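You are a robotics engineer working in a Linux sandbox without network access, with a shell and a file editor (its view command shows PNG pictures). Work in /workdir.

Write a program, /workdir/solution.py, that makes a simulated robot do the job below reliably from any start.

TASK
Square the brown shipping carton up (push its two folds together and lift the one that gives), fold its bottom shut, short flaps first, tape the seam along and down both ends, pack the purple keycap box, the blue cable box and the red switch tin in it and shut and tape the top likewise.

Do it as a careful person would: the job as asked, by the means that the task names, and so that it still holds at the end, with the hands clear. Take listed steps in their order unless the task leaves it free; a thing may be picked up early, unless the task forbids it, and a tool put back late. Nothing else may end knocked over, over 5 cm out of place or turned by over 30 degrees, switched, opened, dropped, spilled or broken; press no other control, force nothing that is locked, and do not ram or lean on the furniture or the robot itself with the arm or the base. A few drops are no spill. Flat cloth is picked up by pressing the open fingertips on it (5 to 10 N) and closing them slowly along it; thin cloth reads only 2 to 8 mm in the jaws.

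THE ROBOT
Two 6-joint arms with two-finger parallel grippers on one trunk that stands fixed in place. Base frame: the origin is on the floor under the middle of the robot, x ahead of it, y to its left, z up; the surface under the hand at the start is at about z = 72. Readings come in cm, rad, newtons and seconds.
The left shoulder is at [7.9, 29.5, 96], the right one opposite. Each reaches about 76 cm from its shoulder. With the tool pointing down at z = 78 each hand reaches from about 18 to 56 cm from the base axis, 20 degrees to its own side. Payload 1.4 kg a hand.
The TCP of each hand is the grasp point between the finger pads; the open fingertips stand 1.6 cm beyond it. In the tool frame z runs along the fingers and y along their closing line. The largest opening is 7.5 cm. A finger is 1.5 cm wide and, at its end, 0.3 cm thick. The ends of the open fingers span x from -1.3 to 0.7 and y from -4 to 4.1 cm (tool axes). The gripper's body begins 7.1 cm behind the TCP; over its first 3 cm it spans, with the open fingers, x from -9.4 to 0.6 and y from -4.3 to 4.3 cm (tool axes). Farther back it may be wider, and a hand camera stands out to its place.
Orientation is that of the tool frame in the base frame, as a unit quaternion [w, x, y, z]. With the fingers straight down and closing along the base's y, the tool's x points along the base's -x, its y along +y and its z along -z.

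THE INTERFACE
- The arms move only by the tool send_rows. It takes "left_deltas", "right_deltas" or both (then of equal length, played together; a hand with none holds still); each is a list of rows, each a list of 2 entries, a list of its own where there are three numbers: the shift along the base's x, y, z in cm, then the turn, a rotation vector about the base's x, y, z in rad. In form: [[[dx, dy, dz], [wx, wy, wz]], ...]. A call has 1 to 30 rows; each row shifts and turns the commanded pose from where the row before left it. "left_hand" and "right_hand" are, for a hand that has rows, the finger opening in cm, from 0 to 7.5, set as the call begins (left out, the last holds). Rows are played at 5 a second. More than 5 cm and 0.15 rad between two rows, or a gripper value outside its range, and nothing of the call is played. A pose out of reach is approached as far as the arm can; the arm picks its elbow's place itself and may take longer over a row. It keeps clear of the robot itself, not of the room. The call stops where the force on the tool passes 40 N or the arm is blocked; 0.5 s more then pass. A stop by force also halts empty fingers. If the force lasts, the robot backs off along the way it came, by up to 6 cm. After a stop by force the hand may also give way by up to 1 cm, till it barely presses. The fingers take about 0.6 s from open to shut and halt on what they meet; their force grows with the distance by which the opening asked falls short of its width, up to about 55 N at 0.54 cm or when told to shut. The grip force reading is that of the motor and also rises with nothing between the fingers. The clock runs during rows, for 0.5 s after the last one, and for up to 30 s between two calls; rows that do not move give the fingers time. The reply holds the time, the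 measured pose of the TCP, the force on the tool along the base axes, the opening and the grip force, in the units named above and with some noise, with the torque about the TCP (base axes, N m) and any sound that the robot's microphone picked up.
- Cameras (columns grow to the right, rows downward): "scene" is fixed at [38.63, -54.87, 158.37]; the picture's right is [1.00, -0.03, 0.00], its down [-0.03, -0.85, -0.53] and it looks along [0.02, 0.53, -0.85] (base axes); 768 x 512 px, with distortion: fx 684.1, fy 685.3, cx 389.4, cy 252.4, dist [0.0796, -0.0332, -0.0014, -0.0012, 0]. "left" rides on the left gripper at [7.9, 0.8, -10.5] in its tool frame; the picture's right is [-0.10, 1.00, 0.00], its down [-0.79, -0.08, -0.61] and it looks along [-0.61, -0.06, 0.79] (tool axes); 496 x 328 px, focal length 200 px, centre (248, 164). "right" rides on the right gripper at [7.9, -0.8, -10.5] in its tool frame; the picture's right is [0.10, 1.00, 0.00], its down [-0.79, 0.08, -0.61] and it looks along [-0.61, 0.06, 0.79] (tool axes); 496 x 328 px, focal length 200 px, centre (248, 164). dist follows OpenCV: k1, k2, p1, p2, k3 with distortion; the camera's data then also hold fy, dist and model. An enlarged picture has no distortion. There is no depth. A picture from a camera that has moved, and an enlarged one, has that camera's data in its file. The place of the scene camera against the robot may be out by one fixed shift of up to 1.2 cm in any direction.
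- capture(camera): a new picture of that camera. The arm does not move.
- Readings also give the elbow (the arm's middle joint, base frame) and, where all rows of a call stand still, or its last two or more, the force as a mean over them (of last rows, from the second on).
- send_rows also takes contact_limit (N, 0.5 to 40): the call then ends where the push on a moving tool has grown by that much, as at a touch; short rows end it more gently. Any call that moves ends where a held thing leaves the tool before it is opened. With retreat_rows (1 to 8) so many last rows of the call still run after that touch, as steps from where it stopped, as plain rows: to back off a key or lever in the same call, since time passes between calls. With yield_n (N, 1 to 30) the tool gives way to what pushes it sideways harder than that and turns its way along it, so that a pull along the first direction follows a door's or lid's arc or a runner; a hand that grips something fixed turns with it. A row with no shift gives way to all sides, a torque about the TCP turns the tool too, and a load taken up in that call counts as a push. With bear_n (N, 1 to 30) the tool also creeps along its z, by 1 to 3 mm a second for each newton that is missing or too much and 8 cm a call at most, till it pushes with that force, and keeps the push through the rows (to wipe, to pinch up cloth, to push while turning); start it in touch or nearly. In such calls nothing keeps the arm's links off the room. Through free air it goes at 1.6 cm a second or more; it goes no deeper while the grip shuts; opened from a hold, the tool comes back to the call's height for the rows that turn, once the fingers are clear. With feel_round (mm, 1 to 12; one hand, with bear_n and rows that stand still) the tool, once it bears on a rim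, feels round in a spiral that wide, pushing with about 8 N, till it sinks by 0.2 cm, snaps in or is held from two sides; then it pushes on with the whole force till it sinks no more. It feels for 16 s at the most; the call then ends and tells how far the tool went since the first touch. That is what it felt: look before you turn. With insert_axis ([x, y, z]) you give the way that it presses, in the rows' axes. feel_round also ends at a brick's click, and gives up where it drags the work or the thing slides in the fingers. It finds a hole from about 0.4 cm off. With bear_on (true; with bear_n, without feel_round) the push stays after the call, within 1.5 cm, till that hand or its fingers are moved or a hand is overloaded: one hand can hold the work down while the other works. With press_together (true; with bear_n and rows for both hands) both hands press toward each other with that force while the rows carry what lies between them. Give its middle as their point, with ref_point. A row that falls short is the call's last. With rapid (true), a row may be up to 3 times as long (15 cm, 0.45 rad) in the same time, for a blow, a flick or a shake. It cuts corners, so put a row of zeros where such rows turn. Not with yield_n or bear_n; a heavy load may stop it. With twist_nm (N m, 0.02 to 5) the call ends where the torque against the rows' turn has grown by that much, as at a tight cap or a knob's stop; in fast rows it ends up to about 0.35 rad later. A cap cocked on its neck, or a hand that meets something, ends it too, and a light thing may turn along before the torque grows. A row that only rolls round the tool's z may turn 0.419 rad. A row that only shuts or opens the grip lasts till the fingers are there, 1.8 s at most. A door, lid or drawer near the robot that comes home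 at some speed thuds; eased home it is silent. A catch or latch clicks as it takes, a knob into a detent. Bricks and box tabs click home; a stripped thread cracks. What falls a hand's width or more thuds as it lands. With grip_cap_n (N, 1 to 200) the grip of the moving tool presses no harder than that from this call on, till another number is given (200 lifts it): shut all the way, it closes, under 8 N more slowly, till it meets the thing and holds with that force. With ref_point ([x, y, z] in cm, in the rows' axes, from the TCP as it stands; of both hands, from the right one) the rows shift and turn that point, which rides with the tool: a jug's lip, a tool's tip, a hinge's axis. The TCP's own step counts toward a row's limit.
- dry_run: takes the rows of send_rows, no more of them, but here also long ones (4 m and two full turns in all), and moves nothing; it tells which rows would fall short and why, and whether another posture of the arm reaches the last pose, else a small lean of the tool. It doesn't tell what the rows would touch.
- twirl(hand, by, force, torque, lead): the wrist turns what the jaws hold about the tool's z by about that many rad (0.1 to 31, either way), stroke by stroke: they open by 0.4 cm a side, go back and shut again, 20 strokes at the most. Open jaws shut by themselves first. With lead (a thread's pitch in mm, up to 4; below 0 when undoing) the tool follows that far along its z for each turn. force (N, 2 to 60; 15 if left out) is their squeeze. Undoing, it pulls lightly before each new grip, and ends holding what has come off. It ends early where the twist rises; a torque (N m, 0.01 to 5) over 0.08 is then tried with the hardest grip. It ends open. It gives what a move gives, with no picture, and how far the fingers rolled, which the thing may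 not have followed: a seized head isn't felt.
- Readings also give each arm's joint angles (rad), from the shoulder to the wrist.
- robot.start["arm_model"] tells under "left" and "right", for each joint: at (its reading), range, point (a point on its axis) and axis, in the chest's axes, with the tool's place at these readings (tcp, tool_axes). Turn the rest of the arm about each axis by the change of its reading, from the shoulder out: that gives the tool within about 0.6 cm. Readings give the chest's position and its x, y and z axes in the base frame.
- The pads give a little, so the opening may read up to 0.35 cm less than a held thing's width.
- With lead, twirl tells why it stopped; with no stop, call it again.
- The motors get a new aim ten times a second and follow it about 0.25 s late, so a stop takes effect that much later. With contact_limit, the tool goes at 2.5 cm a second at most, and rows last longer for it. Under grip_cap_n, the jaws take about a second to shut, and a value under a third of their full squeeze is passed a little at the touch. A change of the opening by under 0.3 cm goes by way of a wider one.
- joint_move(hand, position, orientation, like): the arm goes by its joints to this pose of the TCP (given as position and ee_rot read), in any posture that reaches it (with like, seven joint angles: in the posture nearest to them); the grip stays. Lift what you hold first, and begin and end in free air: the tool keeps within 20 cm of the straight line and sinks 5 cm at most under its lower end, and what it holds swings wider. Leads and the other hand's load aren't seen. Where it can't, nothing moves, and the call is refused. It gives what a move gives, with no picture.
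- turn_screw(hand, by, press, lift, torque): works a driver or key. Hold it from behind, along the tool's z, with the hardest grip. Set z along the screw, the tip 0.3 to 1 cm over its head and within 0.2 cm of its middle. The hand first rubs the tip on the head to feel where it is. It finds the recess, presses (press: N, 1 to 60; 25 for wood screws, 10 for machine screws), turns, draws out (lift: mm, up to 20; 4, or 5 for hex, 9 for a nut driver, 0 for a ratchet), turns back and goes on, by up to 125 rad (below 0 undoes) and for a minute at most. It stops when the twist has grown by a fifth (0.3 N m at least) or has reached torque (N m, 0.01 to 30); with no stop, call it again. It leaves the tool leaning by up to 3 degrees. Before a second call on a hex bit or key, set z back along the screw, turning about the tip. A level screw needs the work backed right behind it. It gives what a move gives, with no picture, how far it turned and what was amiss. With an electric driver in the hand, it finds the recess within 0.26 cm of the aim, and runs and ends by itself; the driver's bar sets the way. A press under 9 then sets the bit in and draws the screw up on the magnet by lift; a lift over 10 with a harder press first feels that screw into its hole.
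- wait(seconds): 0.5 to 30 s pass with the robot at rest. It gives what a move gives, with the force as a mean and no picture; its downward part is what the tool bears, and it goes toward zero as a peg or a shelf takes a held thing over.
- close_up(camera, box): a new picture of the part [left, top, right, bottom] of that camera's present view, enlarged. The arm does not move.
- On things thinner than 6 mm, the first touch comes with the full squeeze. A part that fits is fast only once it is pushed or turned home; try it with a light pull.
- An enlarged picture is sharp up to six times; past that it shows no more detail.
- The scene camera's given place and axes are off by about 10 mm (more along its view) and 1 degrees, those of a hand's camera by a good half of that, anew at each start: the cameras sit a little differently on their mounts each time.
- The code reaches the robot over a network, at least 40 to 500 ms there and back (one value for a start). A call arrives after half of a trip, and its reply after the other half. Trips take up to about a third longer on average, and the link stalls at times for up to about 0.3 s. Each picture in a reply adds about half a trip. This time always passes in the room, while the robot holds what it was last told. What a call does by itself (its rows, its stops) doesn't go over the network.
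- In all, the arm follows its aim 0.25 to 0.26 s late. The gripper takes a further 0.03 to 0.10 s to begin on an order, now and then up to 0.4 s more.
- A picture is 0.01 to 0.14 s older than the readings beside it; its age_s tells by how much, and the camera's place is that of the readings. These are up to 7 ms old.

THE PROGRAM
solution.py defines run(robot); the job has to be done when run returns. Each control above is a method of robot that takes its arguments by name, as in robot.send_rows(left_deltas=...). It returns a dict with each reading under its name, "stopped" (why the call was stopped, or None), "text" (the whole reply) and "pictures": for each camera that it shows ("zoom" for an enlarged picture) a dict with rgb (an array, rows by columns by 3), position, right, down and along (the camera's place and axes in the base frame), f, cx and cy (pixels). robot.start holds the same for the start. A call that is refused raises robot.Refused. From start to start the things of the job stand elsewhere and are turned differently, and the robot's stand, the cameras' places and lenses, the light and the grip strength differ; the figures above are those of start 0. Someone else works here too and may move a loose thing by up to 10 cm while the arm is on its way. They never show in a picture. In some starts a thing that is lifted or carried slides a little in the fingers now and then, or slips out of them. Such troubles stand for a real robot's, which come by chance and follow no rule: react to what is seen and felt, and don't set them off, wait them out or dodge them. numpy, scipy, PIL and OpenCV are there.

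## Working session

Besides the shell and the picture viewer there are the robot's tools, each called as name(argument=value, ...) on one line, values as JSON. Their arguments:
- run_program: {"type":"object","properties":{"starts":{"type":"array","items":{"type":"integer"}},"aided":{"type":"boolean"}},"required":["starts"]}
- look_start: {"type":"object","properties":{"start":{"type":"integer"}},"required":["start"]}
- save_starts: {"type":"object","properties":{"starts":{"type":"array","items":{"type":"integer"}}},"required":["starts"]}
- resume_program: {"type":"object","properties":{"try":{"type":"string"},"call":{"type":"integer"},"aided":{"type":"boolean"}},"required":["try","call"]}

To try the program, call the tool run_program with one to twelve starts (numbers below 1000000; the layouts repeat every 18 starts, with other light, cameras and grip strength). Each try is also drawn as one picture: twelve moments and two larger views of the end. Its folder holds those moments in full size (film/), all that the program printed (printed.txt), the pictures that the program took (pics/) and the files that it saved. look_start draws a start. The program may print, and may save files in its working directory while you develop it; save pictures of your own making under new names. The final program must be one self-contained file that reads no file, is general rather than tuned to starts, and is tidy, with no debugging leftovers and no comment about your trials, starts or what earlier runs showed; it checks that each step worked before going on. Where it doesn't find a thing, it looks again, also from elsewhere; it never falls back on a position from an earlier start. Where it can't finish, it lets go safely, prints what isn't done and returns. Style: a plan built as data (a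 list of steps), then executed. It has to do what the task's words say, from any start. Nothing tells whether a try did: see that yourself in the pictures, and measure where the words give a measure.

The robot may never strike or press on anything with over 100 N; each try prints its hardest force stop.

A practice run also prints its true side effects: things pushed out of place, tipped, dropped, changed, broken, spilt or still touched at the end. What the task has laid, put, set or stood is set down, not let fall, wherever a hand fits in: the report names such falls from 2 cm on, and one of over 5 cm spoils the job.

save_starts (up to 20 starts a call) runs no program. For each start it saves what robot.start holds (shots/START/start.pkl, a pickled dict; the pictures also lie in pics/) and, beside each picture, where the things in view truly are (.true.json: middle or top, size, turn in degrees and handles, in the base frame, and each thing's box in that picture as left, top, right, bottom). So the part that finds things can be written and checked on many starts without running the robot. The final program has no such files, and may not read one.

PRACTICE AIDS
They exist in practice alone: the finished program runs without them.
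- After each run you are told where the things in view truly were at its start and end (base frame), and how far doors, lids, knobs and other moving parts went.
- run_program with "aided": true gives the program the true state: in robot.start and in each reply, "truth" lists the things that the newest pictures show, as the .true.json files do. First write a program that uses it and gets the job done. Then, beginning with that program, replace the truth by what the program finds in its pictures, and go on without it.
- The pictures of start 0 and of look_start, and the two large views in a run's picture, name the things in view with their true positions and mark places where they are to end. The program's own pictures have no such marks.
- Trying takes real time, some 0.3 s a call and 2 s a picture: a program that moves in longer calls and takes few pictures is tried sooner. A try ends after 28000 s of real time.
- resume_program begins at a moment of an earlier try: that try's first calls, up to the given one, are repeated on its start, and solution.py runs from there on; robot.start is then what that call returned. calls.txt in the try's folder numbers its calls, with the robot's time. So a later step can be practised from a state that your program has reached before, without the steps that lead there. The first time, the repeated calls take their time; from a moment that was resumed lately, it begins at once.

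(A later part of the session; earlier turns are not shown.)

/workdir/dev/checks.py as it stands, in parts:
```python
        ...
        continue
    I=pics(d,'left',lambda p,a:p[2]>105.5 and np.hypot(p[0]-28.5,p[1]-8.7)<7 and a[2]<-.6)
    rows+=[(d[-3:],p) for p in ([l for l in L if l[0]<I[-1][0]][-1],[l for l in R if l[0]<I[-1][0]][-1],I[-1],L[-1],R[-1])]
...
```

run_program(starts=[148,149,150,151,152,153,154,155,156,157])

```text
start 148: the program ran to its end; ended at 1585 s after 769 calls; force stops 0; side effects: none; picture: runs/097_start148/film.png
truly, at the start (base frame, cm): brown shipping carton middle [38.4, -11.1, 73.1], turned -90.0 degrees; purple keycap box middle [48.4, 21.3, 74.2], turned 127.0 degrees; brown shipping carton inside top [34.2, -11.1, 80.7], turned -90.0 degrees; blue cable box middle [42.9, 7.6, 74.7], turned -68.0 degrees; red switch tin middle [54.6, 3.0, 75.0], turned 14.0 degrees; brown shipping carton left bottom flap middle [30.2, -8.1, 73.7], turned to 0.0 degrees (shut 90.0, open 0.0); brown shipping carton front bottom flap middle [29.7, -11.1, 73.1], turned to 0.0 degrees (shut 90.0, open 0.0); brown shipping carton back bottom flap middle [29.7, -26.1, 74.0], turned to 0.0 degrees (shut 90.0, open 0.0); brown shipping carton left wall middle [38.4, -8.1, 73.7], turned to 2.0 degrees (shut 90.0, open 0.0); brown shipping carton back wall middle [38.3, -26.1, 74.0], turned to 178.0 degrees (shut 90.0, open 0.0); packing board middle [41.3, -18.6, 72.4], turned -90.0 degrees; brown shipping carton right bottom flap middle [30.1, -29.1, 73.3], turned to -0.0 degrees (shut 90.0, open 0.0); brown shipping carton right wall middle [38.3, -29.2, 73.3], turned to 2.0 degrees (shut 90.0, open 0.0); brown shipping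 carton left top flap middle [46.6, -8.2, 73.7], turned to 0.0 degrees (shut 90.0, open 0.0); brown shipping carton front top flap middle [47.0, -11.2, 73.1], turned to 0.0 degrees (shut 90.0, open 0.0); brown shipping carton back top flap middle [46.9, -26.2, 74.0], turned to 0.0 degrees (shut 90.0, open 0.0)
truly, at the end (base frame, cm): brown shipping carton middle [51.7, -11.1, 77.9], turned -45.0 degrees; folded purple t-shirt middle [34.5, 54.9, 75.1], turned -89.0 degrees; folded purple t-shirt middle [34.2, 55.2, 73.0], turned -91.0 degrees; folded blue shorts middle [32.0, -91.8, 72.7], turned -91.0 degrees; folded blue shorts middle [33.5, -92.0, 74.3], turned -89.0 degrees; red tape gun middle [40.5, -47.5, 75.8], turned 5.0 degrees
truly, parts that move: brown shipping carton left bottom flap turns from 90 (shut) to 0 (open) degrees: 0 at the start, 0 to 128 on the way, 89.7 at the end; brown shipping carton front bottom flap turns from 90 (shut) to 0 (open) degrees: 0 at the start, -2.9 to 90.3 on the way, 90 at the end; brown shipping carton back bottom flap turns from 90 (shut) to 0 (open) degrees: 0 at the start, -2.3 to 90.3 on the way, 90 at the end; brown shipping carton left wall turns from 90 (shut) to 0 (open) degrees: 2 at the start, 2 to 135 on the way, 89.9 at the end; brown shipping carton back wall turns from 90 (shut) to 0 (open) degrees: 178 at the start, 45 to 178 on the way, 90.1 at the end; brown shipping carton right bottom flap turns from 90 (shut) to 0 (open) degrees: -0 at the start, -0.8 to 128.8 on the way, 89.7 at the end; brown shipping carton right wall turns from 90 (shut) to 0 (open) degrees: 2 at the start, 2 to 135 on the way, 89.9 at the end; brown shipping carton left top flap turns from 90 (shut) to 0 (open) degrees: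 0 at the start, -3 to 131.1 on the way, 89.8 at the end
Could not tape the bottom: stopped in row 20 (right hand): the held thing left the tool; the commanded pose is now the measured one
The carton is packed and taped.

start 149: the program ran to its end; ended at 322 s after 134 calls; force stops 0; side effects: none; picture: runs/097_start149/film.png
truly, at the start (base frame, cm): purple keycap box middle [38.4, 8.3, 74.4], turned 178.0 degrees; brown shipping carton inside top [44.7, -17.2, 80.7], turned -89.0 degrees; blue cable box middle [51.5, 3.7, 74.7], turned 100.0 degrees; red switch tin middle [59.0, 12.2, 75.0], turned -10.0 degrees; brown shipping carton front bottom flap middle [40.3, -17.3, 73.1], turned to 0.0 degrees (shut 90.0, open 0.0); brown shipping carton left bottom flap middle [40.6, -14.3, 73.7], turned to 0.0 degrees (shut 90.0, open 0.0); brown shipping carton back bottom flap middle [40.6, -32.3, 74.0], turned to 0.0 degrees (shut 90.0, open 0.0); brown shipping carton right bottom flap middle [41.0, -35.3, 73.3], turned to -0.0 degrees (shut 90.0, open 0.0); brown shipping carton left wall middle [48.9, -14.1, 73.7], turned to 2.0 degrees (shut 90.0, open 0.0); brown shipping carton back wall middle [49.2, -32.1, 74.0], turned to 178.0 degrees (shut 90.0, open 0.0); brown shipping carton right wall middle [49.3, -35.2, 73.3], turned to 2.0 degrees (shut 90.0, open 0.0); packing board middle [52.1, -24.6, 72.4], turned -89.0 degrees; brown shipping carton left top flap middle [57.1, -14.0, 73.7], turned to 0.0 degrees (shut 90.0, open 0.0); brown shipping carton front top flap middle [57.5, -17.0, 73.1], turned to 0.0 degrees (shut 90.0, open 0.0); brown shipping carton back top flap middle [57.8, -32.0, 74.0], turned to 0.0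 degrees (shut 90.0, open 0.0); brown shipping carton right top flap middle [57.5, -35.0, 73.3], turned to -0.0 degrees (shut 90.0, open 0.0)
truly, at the end (base frame, cm): purple keycap box middle [52.2, 23.5, 73.5], turned -179.0 degrees; brown shipping carton inside top [44.7, -17.2, 80.7], turned -89.0 degrees; blue cable box middle [53.8, 8.6, 74.7], turned 105.0 degrees; red switch tin middle [59.0, 12.2, 75.0], turned -10.0 degrees; folded purple t-shirt middle [44.5, 49.9, 75.1], turned -89.0 degrees; folded purple t-shirt middle [44.2, 50.2, 73.0], turned -91.0 degrees
truly, parts that move: brown shipping carton front bottom flap turns from 90 (shut) to 0 (open) degrees: 0 at the start, 0 to 0 on the way, 0 at the end; brown shipping carton left bottom flap turns from 90 (shut) to 0 (open) degrees: 0 at the start, 0 to 0 on the way, 0 at the end; brown shipping carton back bottom flap turns from 90 (shut) to 0 (open) degrees: 0 at the start, 0 to 0 on the way, 0 at the end; brown shipping carton right bottom flap turns from 90 (shut) to 0 (open) degrees: -0 at the start, -0 to -0 on the way, -0 at the end; brown shipping carton left wall turns from 90 (shut) to 0 (open) degrees: 2 at the start, 2 to 2 on the way, 2 at the end; brown shipping carton back wall turns from 90 (shut) to 0 (open) degrees: 178 at the start, 178 to 178 on the way, 178 at the end; brown shipping carton right wall turns from 90 (shut) to 0 (open) degrees: 2 at the start, 2 to 2 on the way, 2 at the end; brown shipping carton left top flap turns from 90 (shut) to 0 (open) degrees: 0 at the start, 0 to 0 on the way, 0 at the end
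Could not make room on the board: stopped in row 8 (left hand): the held thing left the tool; the commanded pose is now the measured one
Could not make room on the board: no way to take the blue cable box
Could not make room on the board: no way to take the blue cable box
Could not make room on the board: no way to take the blue cable box
Could not make room on the board: no way to take the blue cable box
Could not make room on the board: no way to take the blue cable box
Could not make room on the board: no way to take the blue cable box
Could not make room on the board: no way to take the blue cable box
Not done: make room on the board; lay the tape gun ready; square the carton up; stand the carton bottom up; true the corners; bend the left short flap of the bottom in; bend the right short flap of the bottom in; fold the short flaps of the bottom shut; fold the far long flap of the bottom; fold the near long flap of the bottom; tape the bottom; turn the carton over; pack the purple keycap box; pack the blue cable box; pack the red switch tin; bend the left short flap of the top in; bend the right short flap of the top in; fold the short flaps of the top shut; fold the far long flap of the top; fold the near long flap of the top; tape the top

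start 150: the program ran to its end; ended at 1305 s after 693 calls; force stops 0; side effects: none; picture: runs/097_start150/film.png
truly, at the start (base frame, cm): purple keycap box middle [24.6, 6.9, 74.4], turned 166.0 degrees; brown shipping carton inside top [29.9, -15.0, 80.7], turned -80.0 degrees; blue cable box middle [32.8, 17.0, 74.5], turned -94.0 degrees; red switch tin middle [48.1, 10.8, 75.0], turned 36.0 degrees; folded purple t-shirt middle [29.5, 49.9, 75.1], turned -89.0 degrees; brown shipping carton left wall middle [33.6, -11.3, 73.7], turned to 2.0 degrees (shut 90.0, open 0.0); folded purple t-shirt middle [29.2, 50.2, 73.0], turned -91.0 degrees; packing board middle [37.4, -22.9, 72.4], turned -92.0 degrees; brown shipping carton back wall middle [36.7, -29.0, 74.0], turned to 178.0 degrees (shut 90.0, open 0.0); brown shipping carton front top flap middle [42.6, -12.8, 73.1], turned to 0.0 degrees (shut 90.0, open 0.0); brown shipping carton left top flap middle [41.7, -9.9, 73.7], turned to 0.0 degrees (shut 90.0, open 0.0); brown shipping carton front bottom flap middle [25.6, -15.7, 73.1], turned to 0.0 degrees (shut 90.0, open 0.0); brown shipping carton left bottom flap middle [25.4, -12.7, 73.7], turned to 0.0 degrees (shut 90.0, open 0.0); brown shipping carton back top flap middle [45.2, -27.5, 74.0], turned to 0.0 degrees (shut 90.0, open 0.0); brown shipping carton back bottom flap middle [28.1, -30.5, 74.0], turned to 0.0 degrees (shut 90.0, open 0.0); brown shipping carton right wall middle [37.2, -32.0, 73.3], turned to 2.0 degrees (shut 90.0, open 0.0)
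truly, at the end (base frame, cm): brown shipping carton middle [51.0, -11.0, 77.9], turned -45.0 degrees; folded purple t-shirt middle [29.5, 49.9, 75.1], turned -89.0 degrees; folded purple t-shirt middle [29.2, 50.2, 73.0], turned -91.0 degrees
truly, parts that move: brown shipping carton left wall turns from 90 (shut) to 0 (open) degrees: 2 at the start, 2 to 134.2 on the way, 89.7 at the end; brown shipping carton back wall turns from 90 (shut) to 0 (open) degrees: 178 at the start, 45.8 to 178 on the way, 90.3 at the end; brown shipping carton front top flap turns from 90 (shut) to 0 (open) degrees: 0 at the start, -3 to 90.2 on the way, 90.2 at the end; brown shipping carton left top flap turns from 90 (shut) to 0 (open) degrees: 0 at the start, -1.3 to 131.1 on the way, 89.9 at the end; brown shipping carton front bottom flap turns from 90 (shut) to 0 (open) degrees: 0 at the start, -3.2 to 90.3 on the way, 90 at the end; brown shipping carton left bottom flap turns from 90 (shut) to 0 (open) degrees: 0 at the start, 0 to 134.3 on the way, 89.7 at the end; brown shipping carton back top flap turns from 90 (shut) to 0 (open) degrees: 0 at the start, -1.7 to 90.3 on the way, 90 at the end; brown shipping carton back bottom flap turns from 90 (shut) to 0 (open) degrees: 0 at the start, -2.6 to 90.3 on the way, 90 at the end
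The carton is packed and taped.

start 151: the program ran to its end; ended at 1442 s after 698 calls; force stops 0; side effects: none; picture: runs/097_start151/film.png
truly, at the start (base frame, cm): brown shipping carton middle [37.9, -19.7, 73.1], turned -90.0 degrees; purple keycap box middle [39.7, 6.3, 74.4], turned 39.0 degrees; brown shipping carton inside top [33.7, -19.7, 80.7], turned -90.0 degrees; blue cable box middle [58.0, 3.8, 74.7], turned 92.0 degrees; red switch tin middle [27.9, -3.7, 75.0], turned 162.0 degrees; folded purple t-shirt middle [34.5, 44.9, 75.1], turned -89.0 degrees; brown shipping carton front bottom flap middle [29.3, -19.7, 73.1], turned to 0.0 degrees (shut 90.0, open 0.0); brown shipping carton left bottom flap middle [29.7, -16.7, 73.7], turned to 0.0 degrees (shut 90.0, open 0.0); brown shipping carton back bottom flap middle [29.1, -34.7, 74.0], turned to 0.0 degrees (shut 90.0, open 0.0); brown shipping carton left wall middle [37.9, -16.7, 73.7], turned to 2.0 degrees (shut 90.0, open 0.0); brown shipping carton back wall middle [37.8, -34.7, 74.0], turned to 178.0 degrees (shut 90.0, open 0.0); packing board middle [40.8, -27.3, 72.4], turned -90.0 degrees; brown shipping carton front top flap middle [46.5, -19.8, 73.1], turned to 0.0 degrees (shut 90.0, open 0.0); brown shipping carton left top flap middle [46.2, -16.8, 73.7], turned to 0.0 degrees (shut 90.0, open 0.0); brown shipping carton back top flap middle [46.4, -34.8, 74.0], turned to 0.0 degrees (shut 90.0, open 0.0); purple t-shirt middle [63.1, 40.1, 74.4], its own corners (two of the hem, then the upper outer ends) [[56.3, 39.0, 72.1], [58.8, 39.3, 72.2], [66.4, 35.6, 72.1], [55.6, 51.0, 72.1]], the middle of its top edge [67.7, 45.1, 72.2], 20% lying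 open
truly, at the end (base frame, cm): brown shipping carton middle [51.4, -11.3, 77.9], turned -45.0 degrees; red tape gun middle [39.9, -56.4, 75.8], turned 4.0 degrees; brown shipping carton back top flap middle [43.2, -19.4, 82.7], turned to 90.0 degrees (shut 90.0, open 0.0); brown shipping carton back wall middle [40.5, -22.1, 77.9], turned to 90.2 degrees (shut 90.0, open 0.0); packing board middle [40.9, -27.3, 72.4], turned -90.0 degrees; brown shipping carton right top flap middle [50.7, -21.6, 82.3], turned to 89.8 degrees (shut 90.0, open 0.0)
truly, parts that move: brown shipping carton front bottom flap turns from 90 (shut) to 0 (open) degrees: 0 at the start, -2 to 90.3 on the way, 90 at the end; brown shipping carton left bottom flap turns from 90 (shut) to 0 (open) degrees: 0 at the start, -0.4 to 132.5 on the way, 89.7 at the end; brown shipping carton back bottom flap turns from 90 (shut) to 0 (open) degrees: 0 at the start, -1.5 to 90.3 on the way, 90 at the end; brown shipping carton left wall turns from 90 (shut) to 0 (open) degrees: 2 at the start, 2 to 133.8 on the way, 89.8 at the end; brown shipping carton back wall turns from 90 (shut) to 0 (open) degrees: 178 at the start, 46.2 to 178 on the way, 90.2 at the end; brown shipping carton front top flap turns from 90 (shut) to 0 (open) degrees: 0 at the start, -1 to 90.3 on the way, 90.2 at the end; brown shipping carton left top flap turns from 90 (shut) to 0 (open) degrees: 0 at the start, -0.3 to 131 on the way, 89.9 at the end; brown shipping carton back top flap turns from 90 (shut) to 0 (open) degrees: 0 at the start, -1.8 to 90.3 on the way, 90 at the end
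The carton is packed and taped.

start 152: the program ran to its end; ended at 1302 s after 683 calls; force stops 0; side effects: none; picture: runs/097_start152/film.png
truly, at the start (base frame, cm): brown shipping carton middle [34.3, -20.6, 73.1], turned -92.0 degrees; purple keycap box middle [26.3, -2.0, 74.4], turned -55.0 degrees; brown shipping carton inside top [30.1, -20.4, 80.7], turned -92.0 degrees; blue cable box middle [34.3, 11.5, 74.4], turned -18.0 degrees; red switch tin middle [48.0, -3.7, 75.0], turned 14.0 degrees; brown shipping carton back top flap middle [42.4, -35.8, 74.0], turned to 0.0 degrees (shut 90.0, open 0.0); brown shipping carton back wall middle [33.8, -35.6, 74.0], turned to 178.0 degrees (shut 90.0, open 0.0); packing board middle [37.0, -28.2, 72.4], turned -92.0 degrees; brown shipping carton right top flap middle [42.0, -38.8, 73.3], turned to -0.0 degrees (shut 90.0, open 0.0); brown shipping carton right wall middle [33.7, -38.6, 73.3], turned to 2.0 degrees (shut 90.0, open 0.0); brown shipping carton front top flap middle [42.9, -20.8, 73.1], turned to 0.0 degrees (shut 90.0, open 0.0); brown shipping carton left top flap middle [42.6, -17.8, 73.7], turned to 0.0 degrees (shut 90.0, open 0.0); brown shipping carton back bottom flap middle [25.2, -35.3, 74.0], turned to 0.0 degrees (shut 90.0, open 0.0); brown shipping carton left wall middle [34.3, -17.6, 73.7], turned to 2.0 degrees (shut 90.0, open 0.0); brown shipping carton right bottom flap middle [25.5, -38.3, 73.3], turned to -0.0 degrees (shut 90.0, open 0.0); brown shipping carton front bottom flap middle [25.6, -20.3, 73.1], turned to 0.0 degrees (shut 90.0, open 0.0)
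truly, at the end (base frame, cm): brown shipping carton middle [51.4, -11.4, 77.9], turned -46.0 degrees; folded purple t-shirt middle [29.5, 44.9, 75.1], turned -89.0 degrees; folded purple t-shirt middle [29.2, 45.2, 73.0], turned -91.0 degrees
truly, parts that move: brown shipping carton back top flap turns from 90 (shut) to 0 (open) degrees: 0 at the start, -2 to 90.3 on the way, 90 at the end; brown shipping carton back wall turns from 90 (shut) to 0 (open) degrees: 178 at the start, 45.3 to 178 on the way, 90.3 at the end; brown shipping carton right top flap turns from 90 (shut) to 0 (open) degrees: -0 at the start, -3.3 to 130.5 on the way, 89.7 at the end; brown shipping carton right wall turns from 90 (shut) to 0 (open) degrees: 2 at the start, 2 to 134.7 on the way, 89.7 at the end; brown shipping carton front top flap turns from 90 (shut) to 0 (open) degrees: 0 at the start, -0.9 to 89.9 on the way, 89.9 at the end; brown shipping carton left top flap turns from 90 (shut) to 0 (open) degrees: 0 at the start, 0 to 130.7 on the way, 89.7 at the end; brown shipping carton back bottom flap turns from 90 (shut) to 0 (open) degrees: 0 at the start, -1.6 to 90.2 on the way, 90 at the end; brown shipping carton left wall turns from 90 (shut) to 0 (open) degrees: 2 at the start, 2 to 134.7 on the way, 89.7 at the end
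The carton is packed and taped.

start 153: the program ran to its end; ended at 1770 s after 816 calls; force stops 0; side effects: none; picture: runs/097_start153/film.png
truly, at the start (base frame, cm): brown shipping carton middle [35.5, -10.0, 73.1], turned -24.0 degrees; purple keycap box middle [27.7, 22.7, 74.2], turned 172.0 degrees; brown shipping carton inside top [33.8, -13.8, 80.7], turned -24.0 degrees; blue cable box middle [57.6, 15.2, 74.7], turned -169.0 degrees; red switch tin middle [47.6, 9.6, 75.0], turned 110.0 degrees; brown shipping carton left bottom flap middle [29.4, -16.3, 73.7], turned to 0.0 degrees (shut 90.0, open 0.0); brown shipping carton left wall middle [32.7, -8.7, 73.7], turned to 2.0 degrees (shut 90.0, open 0.0); brown shipping carton front bottom flap middle [32.0, -17.9, 73.1], turned to 0.0 degrees (shut 90.0, open 0.0); packing board middle [38.2, -16.3, 72.4], turned -91.0 degrees; brown shipping carton back wall middle [49.2, -16.0, 74.0], turned to 178.0 degrees (shut 90.0, open 0.0); brown shipping carton back bottom flap middle [45.8, -23.9, 74.0], turned to 0.0 degrees (shut 90.0, open 0.0); brown shipping carton left top flap middle [36.0, -1.2, 73.7], turned to 0.0 degrees (shut 90.0, open 0.0); brown shipping carton front top flap middle [39.0, -2.0, 73.1], turned to 0.0 degrees (shut 90.0, open 0.0); brown shipping carton back top flap middle [52.7, -8.0, 74.0], turned to 0.0 degrees (shut 90.0, open 0.0); red tape gun middle [36.2, -45.1, 75.8], turned 4.0 degrees
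truly, at the end (base frame, cm): brown shipping carton middle [51.7, -11.1, 77.9], turned -45.0 degrees; red tape gun middle [37.5, -44.8, 75.8], turned 5.0 degrees; brown shipping carton back top flap middle [43.4, -19.1, 82.7], turned to 90.0 degrees (shut 90.0, open 0.0); brown shipping carton back wall middle [40.7, -21.8, 77.9], turned to 89.7 degrees (shut 90.0, open 0.0)
truly, parts that move: brown shipping carton left bottom flap turns from 90 (shut) to 0 (open) degrees: 0 at the start, -2.5 to 133.6 on the way, 89.7 at the end; brown shipping carton left wall turns from 90 (shut) to 0 (open) degrees: 2 at the start, 2 to 135 on the way, 90.3 at the end; brown shipping carton front bottom flap turns from 90 (shut) to 0 (open) degrees: 0 at the start, -2.1 to 90.3 on the way, 90 at the end; brown shipping carton back wall turns from 90 (shut) to 0 (open) degrees: 178 at the start, 45 to 178 on the way, 89.7 at the end; brown shipping carton back bottom flap turns from 90 (shut) to 0 (open) degrees: 0 at the start, -1.5 to 90.3 on the way, 90 at the end; brown shipping carton left top flap turns from 90 (shut) to 0 (open) degrees: 0 at the start, -4.7 to 131.1 on the way, 90 at the end; brown shipping carton front top flap turns from 90 (shut) to 0 (open) degrees: 0 at the start, -2.8 to 90.3 on the way, 90.3 at the end; brown shipping carton back top flap turns from 90 (shut) to 0 (open) degrees: 0 at the start, -2.4 to 90.3 on the way, 90 at the end
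Could not tape the bottom: the strip does not cover the seam and both ends
The carton is packed and taped.

start 154: the program ran to its end; ended at 1285 s after 693 calls; force stops 0; side effects: none; picture: runs/097_start154/film.png
truly, at the start (base frame, cm): brown shipping carton middle [44.5, -6.3, 73.1], turned -91.0 degrees; purple keycap box middle [36.7, 18.2, 74.4], turned 145.0 degrees; brown shipping carton inside top [40.3, -6.3, 80.7], turned -91.0 degrees; blue cable box middle [50.1, 26.3, 74.4], turned 38.0 degrees; red switch tin middle [54.0, 14.3, 75.0], turned -171.0 degrees; brown shipping carton left bottom flap middle [36.3, -3.2, 73.7], turned to 0.0 degrees (shut 90.0, open 0.0); brown shipping carton front bottom flap middle [35.8, -6.2, 73.1], turned to 0.0 degrees (shut 90.0, open 0.0); brown shipping carton back bottom flap middle [35.5, -21.1, 74.0], turned to 0.0 degrees (shut 90.0, open 0.0); brown shipping carton right bottom flap middle [35.8, -24.2, 73.3], turned to -0.0 degrees (shut 90.0, open 0.0); brown shipping carton left wall middle [44.5, -3.3, 73.7], turned to 2.0 degrees (shut 90.0, open 0.0); brown shipping carton back wall middle [44.1, -21.3, 74.0], turned to 178.0 degrees (shut 90.0, open 0.0); packing board middle [47.3, -13.9, 72.4], turned -91.0 degrees; brown shipping carton right wall middle [44.1, -24.4, 73.3], turned to 2.0 degrees (shut 90.0, open 0.0); brown shipping carton left top flap middle [52.8, -3.5, 73.7], turned to 0.0 degrees (shut 90.0, open 0.0); brown shipping carton front top flap middle [53.1, -6.5, 73.1], turned to 0.0 degrees (shut 90.0, open 0.0); brown shipping carton back top flap middle [52.8, -21.5, 74.0], turned to 0.0 degrees (shut 90.0, open 0.0)
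truly, at the end (base frame, cm): brown shipping carton middle [51.5, -10.8, 77.9], turned -46.0 degrees; folded blue shorts middle [38.5, -87.0, 74.3], turned -89.0 degrees; red tape gun middle [46.6, -42.4, 75.8], turned 4.0 degrees; folded blue shorts middle [37.0, -86.8, 72.7], turned -91.0 degrees; yellow tray middle [62.2, -65.5, 73.5], turned -90.0 degrees; blue shorts middle [62.1, -87.3, 73.9], its own corners (two of the hem, then the upper outer ends) [[60.3, -86.2, 72.2], [69.0, -98.5, 73.1], [72.6, -82.4, 73.6], [71.2, -88.2, 72.1]], the middle of its top edge [70.8, -86.2, 72.9], 31% lying open; folded purple t-shirt middle [39.5, 59.9, 75.1], turned -89.0 degrees; folded purple t-shirt middle [39.2, 60.2, 73.0], turned -91.0 degrees; brown shipping carton right wall middle [53.3, -23.9, 77.9], turned to 89.8 degrees (shut 90.0, open 0.0); brown shipping carton back wall middle [40.4, -21.5, 77.9], turned to 90.2 degrees (shut 90.0, open 0.0); brown shipping carton right top flap middle [50.7, -21.1, 82.3], turned to 89.9 degrees (shut 90.0, open 0.0)
truly, parts that move: brown shipping carton left bottom flap turns from 90 (shut) to 0 (open) degrees: 0 at the start, -1.7 to 133.9 on the way, 89.7 at the end; brown shipping carton front bottom flap turns from 90 (shut) to 0 (open) degrees: 0 at the start, -3.4 to 90.3 on the way, 90 at the end; brown shipping carton back bottom flap turns from 90 (shut) to 0 (open) degrees: 0 at the start, -1.4 to 90.3 on the way, 90 at the end; brown shipping carton right bottom flap turns from 90 (shut) to 0 (open) degrees: -0 at the start, -0 to 129.7 on the way, 89.7 at the end; brown shipping carton left wall turns from 90 (shut) to 0 (open) degrees: 2 at the start, 2 to 132.6 on the way, 89.8 at the end; brown shipping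 carton back wall turns from 90 (shut) to 0 (open) degrees: 178 at the start, 47.4 to 178 on the way, 90.2 at the end; brown shipping carton right wall turns from 90 (shut) to 0 (open) degrees: 2 at the start, 2 to 132.6 on the way, 89.8 at the end; brown shipping carton left top flap turns from 90 (shut) to 0 (open) degrees: 0 at the start, -1.3 to 129.1 on the way, 89.9 at the end
Could not pack the purple keycap box: no way to take the purple keycap box
The carton is packed and taped.

start 155: the program ran to its end; ended at 1403 s after 691 calls; force stops 0; side effects: none; picture: runs/097_start155/film.png
truly, at the start (base frame, cm): brown shipping carton middle [46.7, -13.6, 73.1], turned -46.0 degrees; purple keycap box middle [43.1, 14.8, 74.4], turned -11.0 degrees; brown shipping carton inside top [43.7, -16.5, 80.7], turned -46.0 degrees; blue cable box middle [54.8, 18.5, 74.6], turned -67.0 degrees; red switch tin middle [33.4, 6.0, 75.0], turned 11.0 degrees; brown shipping carton left bottom flap middle [38.7, -17.1, 73.7], turned to 0.0 degrees (shut 90.0, open 0.0); brown shipping carton front bottom flap middle [40.5, -19.5, 73.1], turned to 0.0 degrees (shut 90.0, open 0.0); brown shipping carton left wall middle [44.7, -11.4, 73.7], turned to 2.0 degrees (shut 90.0, open 0.0); packing board middle [48.0, -19.9, 72.4], turned -92.0 degrees; brown shipping carton back bottom flap middle [50.9, -30.4, 74.0], turned to 0.0 degrees (shut 90.0, open 0.0); brown shipping carton right bottom flap middle [53.2, -32.3, 73.3], turned to -0.0 degrees (shut 90.0, open 0.0); brown shipping carton left top flap middle [50.6, -5.7, 73.7], turned to 0.0 degrees (shut 90.0, open 0.0); brown shipping carton back wall middle [57.1, -24.4, 74.0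], turned to 178.0 degrees (shut 90.0, open 0.0); brown shipping carton front top flap middle [53.0, -7.6, 73.1], turned to 0.0 degrees (shut 90.0, open 0.0); red tape gun middle [45.6, -48.7, 75.8], turned 3.0 degrees; brown shipping carton back top flap middle [63.3, -18.4, 74.0], turned to 0.0 degrees (shut 90.0, open 0.0)
truly, at the end (base frame, cm): brown shipping carton middle [51.5, -10.8, 77.9], turned -44.0 degrees; folded purple t-shirt middle [39.5, 54.9, 75.1], turned -89.0 degrees; folded purple t-shirt middle [39.2, 55.2, 73.0], turned -91.0 degrees
truly, parts that move: brown shipping carton left bottom flap turns from 90 (shut) to 0 (open) degrees: 0 at the start, -2.1 to 133 on the way, 89.7 at the end; brown shipping carton front bottom flap turns from 90 (shut) to 0 (open) degrees: 0 at the start, -2 to 90.3 on the way, 90 at the end; brown shipping carton left wall turns from 90 (shut) to 0 (open) degrees: 2 at the start, 2 to 135 on the way, 89.8 at the end; brown shipping carton back bottom flap turns from 90 (shut) to 0 (open) degrees: 0 at the start, -1.6 to 90.3 on the way, 90 at the end; brown shipping carton right bottom flap turns from 90 (shut) to 0 (open) degrees: -0 at the start, -0 to 132.9 on the way, 89.7 at the end; brown shipping carton left top flap turns from 90 (shut) to 0 (open) degrees: 0 at the start, -1.9 to 130.7 on the way, 90 at the end; brown shipping carton back wall turns from 90 (shut) to 0 (open) degrees: 178 at the start, 45 to 178 on the way, 90.2 at the end; brown shipping carton front top flap turns from 90 (shut) to 0 (open) degrees: 0 at the start, -1.8 to 90.3 on the way, 90.2 at the end
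The carton is packed and taped.

start 156: the program ran to its end; ended at 1318 s after 668 calls; force stops 0; side effects: none; picture: runs/097_start156/film.png
truly, at the start (base frame, cm): brown shipping carton middle [40.3, -2.2, 73.1], turned -93.0 degrees; purple keycap box middle [42.1, 16.5, 74.4], turned 171.0 degrees; brown shipping carton inside top [36.1, -1.9, 80.7], turned -93.0 degrees; blue cable box middle [46.9, 29.9, 74.5], turned -113.0 degrees; red switch tin middle [60.3, 24.0, 75.0], turned -89.0 degrees; brown shipping carton front bottom flap middle [31.7, -1.7, 73.1], turned to 0.0 degrees (shut 90.0, open 0.0); brown shipping carton left bottom flap middle [32.3, 1.3, 73.7], turned to 0.0 degrees (shut 90.0, open 0.0); brown shipping carton back bottom flap middle [30.8, -16.6, 74.0], turned to 0.0 degrees (shut 90.0, open 0.0); brown shipping carton left wall middle [40.5, 0.8, 73.7], turned to 2.0 degrees (shut 90.0, open 0.0); brown shipping carton right bottom flap middle [31.0, -19.7, 73.3], turned to -0.0 degrees (shut 90.0, open 0.0); brown shipping carton back wall middle [39.4, -17.2, 74.0], turned to 178.0 degrees (shut 90.0, open 0.0); packing board middle [42.9, -9.9, 72.4], turned -93.0 degrees; brown shipping carton right wall middle [39.3, -20.2, 73.3], turned to 2.0 degrees (shut 90.0, open 0.0); brown shipping carton left top flap middle [48.8, 0.3, 73.7], turned to 0.0 degrees (shut 90.0, open 0.0); brown shipping carton front top flap middle [49.0, -2.7, 73.1], turned to 0.0 degrees (shut 90.0, open 0.0); brown shipping carton back top flap middle [48.1, -17.7, 74.0], turned to 0.0 degrees (shut 90.0, open 0.0)
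truly, at the end (base frame, cm): brown shipping carton middle [51.4, -10.7, 77.9], turned -46.0 degrees; folded blue shorts middle [32.0, -86.8, 72.7], turned -91.0 degrees; folded blue shorts middle [33.5, -87.0, 74.3], turned -89.0 degrees; folded purple t-shirt middle [34.5, 59.9, 75.1], turned -89.0 degrees; folded purple t-shirt middle [34.2, 60.2, 73.0], turned -91.0 degrees; red tape gun middle [40.3, -38.1, 75.8], turned 1.0 degrees
truly, parts that move: brown shipping carton front bottom flap turns from 90 (shut) to 0 (open) degrees: 0 at the start, -1.1 to 90.3 on the way, 90 at the end; brown shipping carton left bottom flap turns from 90 (shut) to 0 (open) degrees: 0 at the start, -0.8 to 137.2 on the way, 89.7 at the end; brown shipping carton back bottom flap turns from 90 (shut) to 0 (open) degrees: 0 at the start, -1.4 to 90.3 on the way, 90 at the end; brown shipping carton left wall turns from 90 (shut) to 0 (open) degrees: 2 at the start, 2 to 135 on the way, 89.9 at the end; brown shipping carton right bottom flap turns from 90 (shut) to 0 (open) degrees: -0 at the start, -0 to 131.8 on the way, 89.7 at the end; brown shipping carton back wall turns from 90 (shut) to 0 (open) degrees: 178 at the start, 45 to 178 on the way, 90.1 at the end; brown shipping carton right wall turns from 90 (shut) to 0 (open) degrees: 2 at the start, 2 to 135 on the way, 89.9 at the end; brown shipping carton left top flap turns from 90 (shut) to 0 (open) degrees: 0 at the start, -1.7 to 131.1 on the way, 89.9 at the end
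The carton is packed and taped.

start 157: the program ran to its end; ended at 1405 s after 743 calls; force stops 0; side effects: none; picture: runs/097_start157/film.png
truly, at the start (base frame, cm): purple keycap box middle [40.3, 8.5, 74.4], turned 102.0 degrees; brown shipping carton inside top [34.3, -13.7, 80.7], turned -88.0 degrees; blue cable box middle [58.6, 2.8, 74.7], turned -100.0 degrees; red switch tin middle [29.1, 11.1, 75.0], turned 50.0 degrees; brown shipping carton back wall middle [39.0, -28.5, 74.0], turned to 178.0 degrees (shut 90.0, open 0.0); brown shipping carton right wall middle [39.1, -31.6, 73.3], turned to 2.0 degrees (shut 90.0, open 0.0); brown shipping carton back bottom flap middle [30.4, -28.8, 74.0], turned to 0.0 degrees (shut 90.0, open 0.0); brown shipping carton back top flap middle [47.6, -28.3, 74.0], turned to 0.0 degrees (shut 90.0, open 0.0); packing board middle [41.8, -21.0, 72.4], turned -88.0 degrees; brown shipping carton right bottom flap middle [30.9, -31.8, 73.3], turned to -0.0 degrees (shut 90.0, open 0.0); brown shipping carton right top flap middle [47.3, -31.3, 73.3], turned to -0.0 degrees (shut 90.0, open 0.0); brown shipping carton left wall middle [38.5, -10.5, 73.7], turned to 2.0 degrees (shut 90.0, open 0.0); folded purple t-shirt middle [34.5, 54.9, 75.1], turned -89.0 degrees; brown shipping carton front bottom flap middle [29.9, -13.8, 73.1], turned to 0.0 degrees (shut 90.0, open 0.0); brown shipping carton front top flap middle [47.2, -13.3, 73.1], turned to 0.0 degrees (shut 90.0, open 0.0); brown shipping carton left bottom flap middle [30.2, -10.8, 73.7], turned to 0.0 degrees (shut 90.0, open 0.0)
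truly, at the end (base frame, cm): brown shipping carton middle [51.1, -9.9, 77.9], turned -45.0 degrees; red tape gun middle [42.3, -49.7, 75.8], turned 7.0 degrees; folded blue shorts middle [33.5, -92.0, 74.3], turned -89.0 degrees; folded blue shorts middle [32.0, -91.8, 72.7], turned -91.0 degrees; folded purple t-shirt middle [34.5, 54.9, 75.1], turned -89.0 degrees; folded purple t-shirt middle [34.2, 55.2, 73.0], turned -91.0 degrees; yellow tray middle [57.2, -70.5, 73.5], turned -90.0 degrees
truly, parts that move: brown shipping carton back wall turns from 90 (shut) to 0 (open) degrees: 178 at the start, 45.2 to 178 on the way, 89.9 at the end; brown shipping carton right wall turns from 90 (shut) to 0 (open) degrees: 2 at the start, 2 to 134.8 on the way, 90.1 at the end; brown shipping carton back bottom flap turns from 90 (shut) to 0 (open) degrees: 0 at the start, -4.1 to 90.3 on the way, 90 at the end; brown shipping carton back top flap turns from 90 (shut) to 0 (open) degrees: 0 at the start, -1.6 to 90.3 on the way, 90 at the end; brown shipping carton right bottom flap turns from 90 (shut) to 0 (open) degrees: -0 at the start, -0.4 to 129.3 on the way, 89.7 at the end; brown shipping carton right top flap turns from 90 (shut) to 0 (open) degrees: -0 at the start, -1.8 to 127.4 on the way, 90 at the end; brown shipping carton left wall turns from 90 (shut) to 0 (open) degrees: 2 at the start, 2 to 134.8 on the way, 90.1 at the end; brown shipping carton front bottom flap turns from 90 (shut) to 0 (open) degrees: 0 at the start, -1.5 to 90.3 on the way, 90 at the end
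Could not pack the red switch tin: stopped in row 5 (left hand): the held thing left the tool; the commanded pose is now the measured one
The carton is packed and taped.
```

```bash
cd /workdir && sed -i "s/^    I=pics(d,'left'/    if not L or not R: print('skip',d); continue\n    I=pics(d,'left'/" dev/checks.py && python3 dev/checks.py 097 ok; ls runs/097_start149/pics | tail -30; grep -n "no way to take" -B45 -A40 solution.py
```

```text
skip runs/097_start149
112_left.json
112_left.png
117_zoom.json
117_zoom.png
120_left.json
120_left.png
126_zoom.json
126_zoom.png
128_left.json
128_left.png
133_zoom.json
133_zoom.png
135_left.json
135_left.png
141_zoom.json
141_zoom.png
143_left.json
143_left.png
148_zoom.json
148_zoom.png
150_left.json
150_left.png
156_zoom.json
156_zoom.png
158_left.json
158_left.png
164_zoom.json
164_zoom.png
166_left.json
166_left.png
1274-        raise Trouble('the thing does not stay where it is')
1275-
1276-    # ---- picking and placing the things to pack
1277-
1278-    def surroundings(self, item):
1279-        """What a hand must not touch while it handles an item."""
1280-        return self.obstacles(BOARD - 1.5, item.name)
1281-
1282-    def fits(self, arm, pose, boxes, spare=0):
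1283-        """Whether the open hand can be at a pose, and come to it from above or along its fingers."""
1284-        p, R = pose
1285-        return (all(arm.margin((p + Z * up, R)) > .02 + spare / 8 for up in (0, 3))
1286-                and all(self.body.room(arm, arm.joints((p + shift, R)), boxes, 7.5) > .4 + spare / 2
1287-                        for shift in (0, Z * 3, Z * 6, R[:, 2] * -7)))
1288-
1289-    @staticmethod
1290-    def holding(item, grasp):
1291-        """The hand's pose for a grasp: its turn, its leans along and across the item, its offset and its depth."""
1292-        turn, along, across, offset, depth = grasp
1293-        axes = rz(item.turn * (not item.round) + turn)
1294-        point = item.centre + axes @ (-offset, across / 50, item.size[2] / 2 - depth)
1295-        return tip(point, axes @ rx(across) @ ry(along) @ DOWN)[:2]
1296-
1297-    def packing_grasps(self, item):
1298-        """Shallow grasps near one end with the camera raised, with which the hand fits into the carton."""
1299-        return [(turn, 4, 0, max(item.size[0] / 2 - 2.6, 0), 1.7) for turn in range(0, 360, 30 if item.round else 180)]
1300-
1301-    def any_grasps(self, item):
1302-        """Grasps in the middle, those with a level closing line first."""
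1303-        return sorted(((turn, along, across, 0, 2.2) for turn in range(0, 360, 30 if item.round else 180)
1304-                       for along in range(-40, 31, 10) for across in range(-32, 33, 8 if item.round else 4)),
1305-                      key=lambda grasp: abs(grasp[1]) + 6 * abs(grasp[2]))
1306-
1307-    def usable(self, item, grasps, spare=0):
1308-        boxes = self.surroundings(item)
1309-        return (grasp for grasp in grasps if self.fits(self.left, self.holding(item, grasp), boxes, spare))
1310-
1311-    def pick(self, item, grasps):
1312-        """Take an item with the left hand and lift it a little. Gives the grasp that was used."""
1313-        arm, body = self.left, self.body
1314-
1315-        def hovers():
1316-            nonlocal grasp
1317-            grasp = next(self.usable(item, grasps, .5), None) or next(self.usable(item, grasps), None)
1318-            if grasp is None:
1319:                raise Trouble(f'no way to take the {item.name}')
1320-            p, R = self.holding(item, grasp)
1321-            return {arm: (p - R[:, 2] * back, R)}
1322-        grasp = None
1323-        for back in 7, 3.8:
1324-            self.approach(lambda: self.find(item), hovers, 7.5)
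1325-        p, R = self.holding(item, grasp)
1326-        body.move({arm: (p - R[:, 2] * 2.8, R)})
1327-        body.settle(arm)
1328-        body.move({arm: (p, R)}, step=.5)
1329-        if arm.pose[0][2] > p[2] + .3:
1330-            body.settle(arm)
1331-        self.handled.add(item.name)
1332-        body.shut(arm, 24)
1333-        self.check_grip(arm, item.size[1], item.name)
1334-        ball = min(item.size) / 2
1335-        spots = np.mgrid[-1:2, -1:2:2, -1:2:2].reshape(3, -1).T * (vec(*item.size) / 2 - ball) @ rz(item.turn).T + item.centre
1336-        arm.load = 1., (item.centre - p) @ R, np.c_[(spots - p) @ R, np.full(12, ball)]
1337-        self.taken_from = p, R
1338-        body.move({arm: (p - R[:, 2] * 6, R)}, step=1.5)
1339-        self.check_grip(arm, item.size[1], item.name)
1340-        return grasp
1341-
1342-    def put_down(self, p, R):
1343-        """Set down what the left hand holds, with the hand at this pose."""
1344-        arm, body = self.left, self.body
1345-        body.travel(arm, (p + Z * 6, R), self.obstacles(BOARD + 3.5))
1346-        body.move({arm: (p + Z * 1.5, R)}, step=1.5)
1347-        body.move({arm: (p, R, -Z * 2)}, step=.4)
1348-        arm.load = None
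1349-        body.grip(arm, 7.5)
1350-        body.move({arm: (p - R[:, 2] * 8, R)})
1351-
1352-    def check_grip(self, arm, width, name, give=.7):
1353-        if not -give < arm.gap - width < 1.2:
1354-            raise Trouble(f'the {name} is not in the hand')
1355-
1356-    def shelf_places(self, item):
1357-        """An item as it would lie at each level, bare place clear of the work, the nearest first."""
1358-        others = self.obstacles(BOARD - 10, item.name)
1359-        options = sorted(np.mgrid[26:53:2, 20:46:1.5, 0:360:90].reshape(3, -1).T,
```

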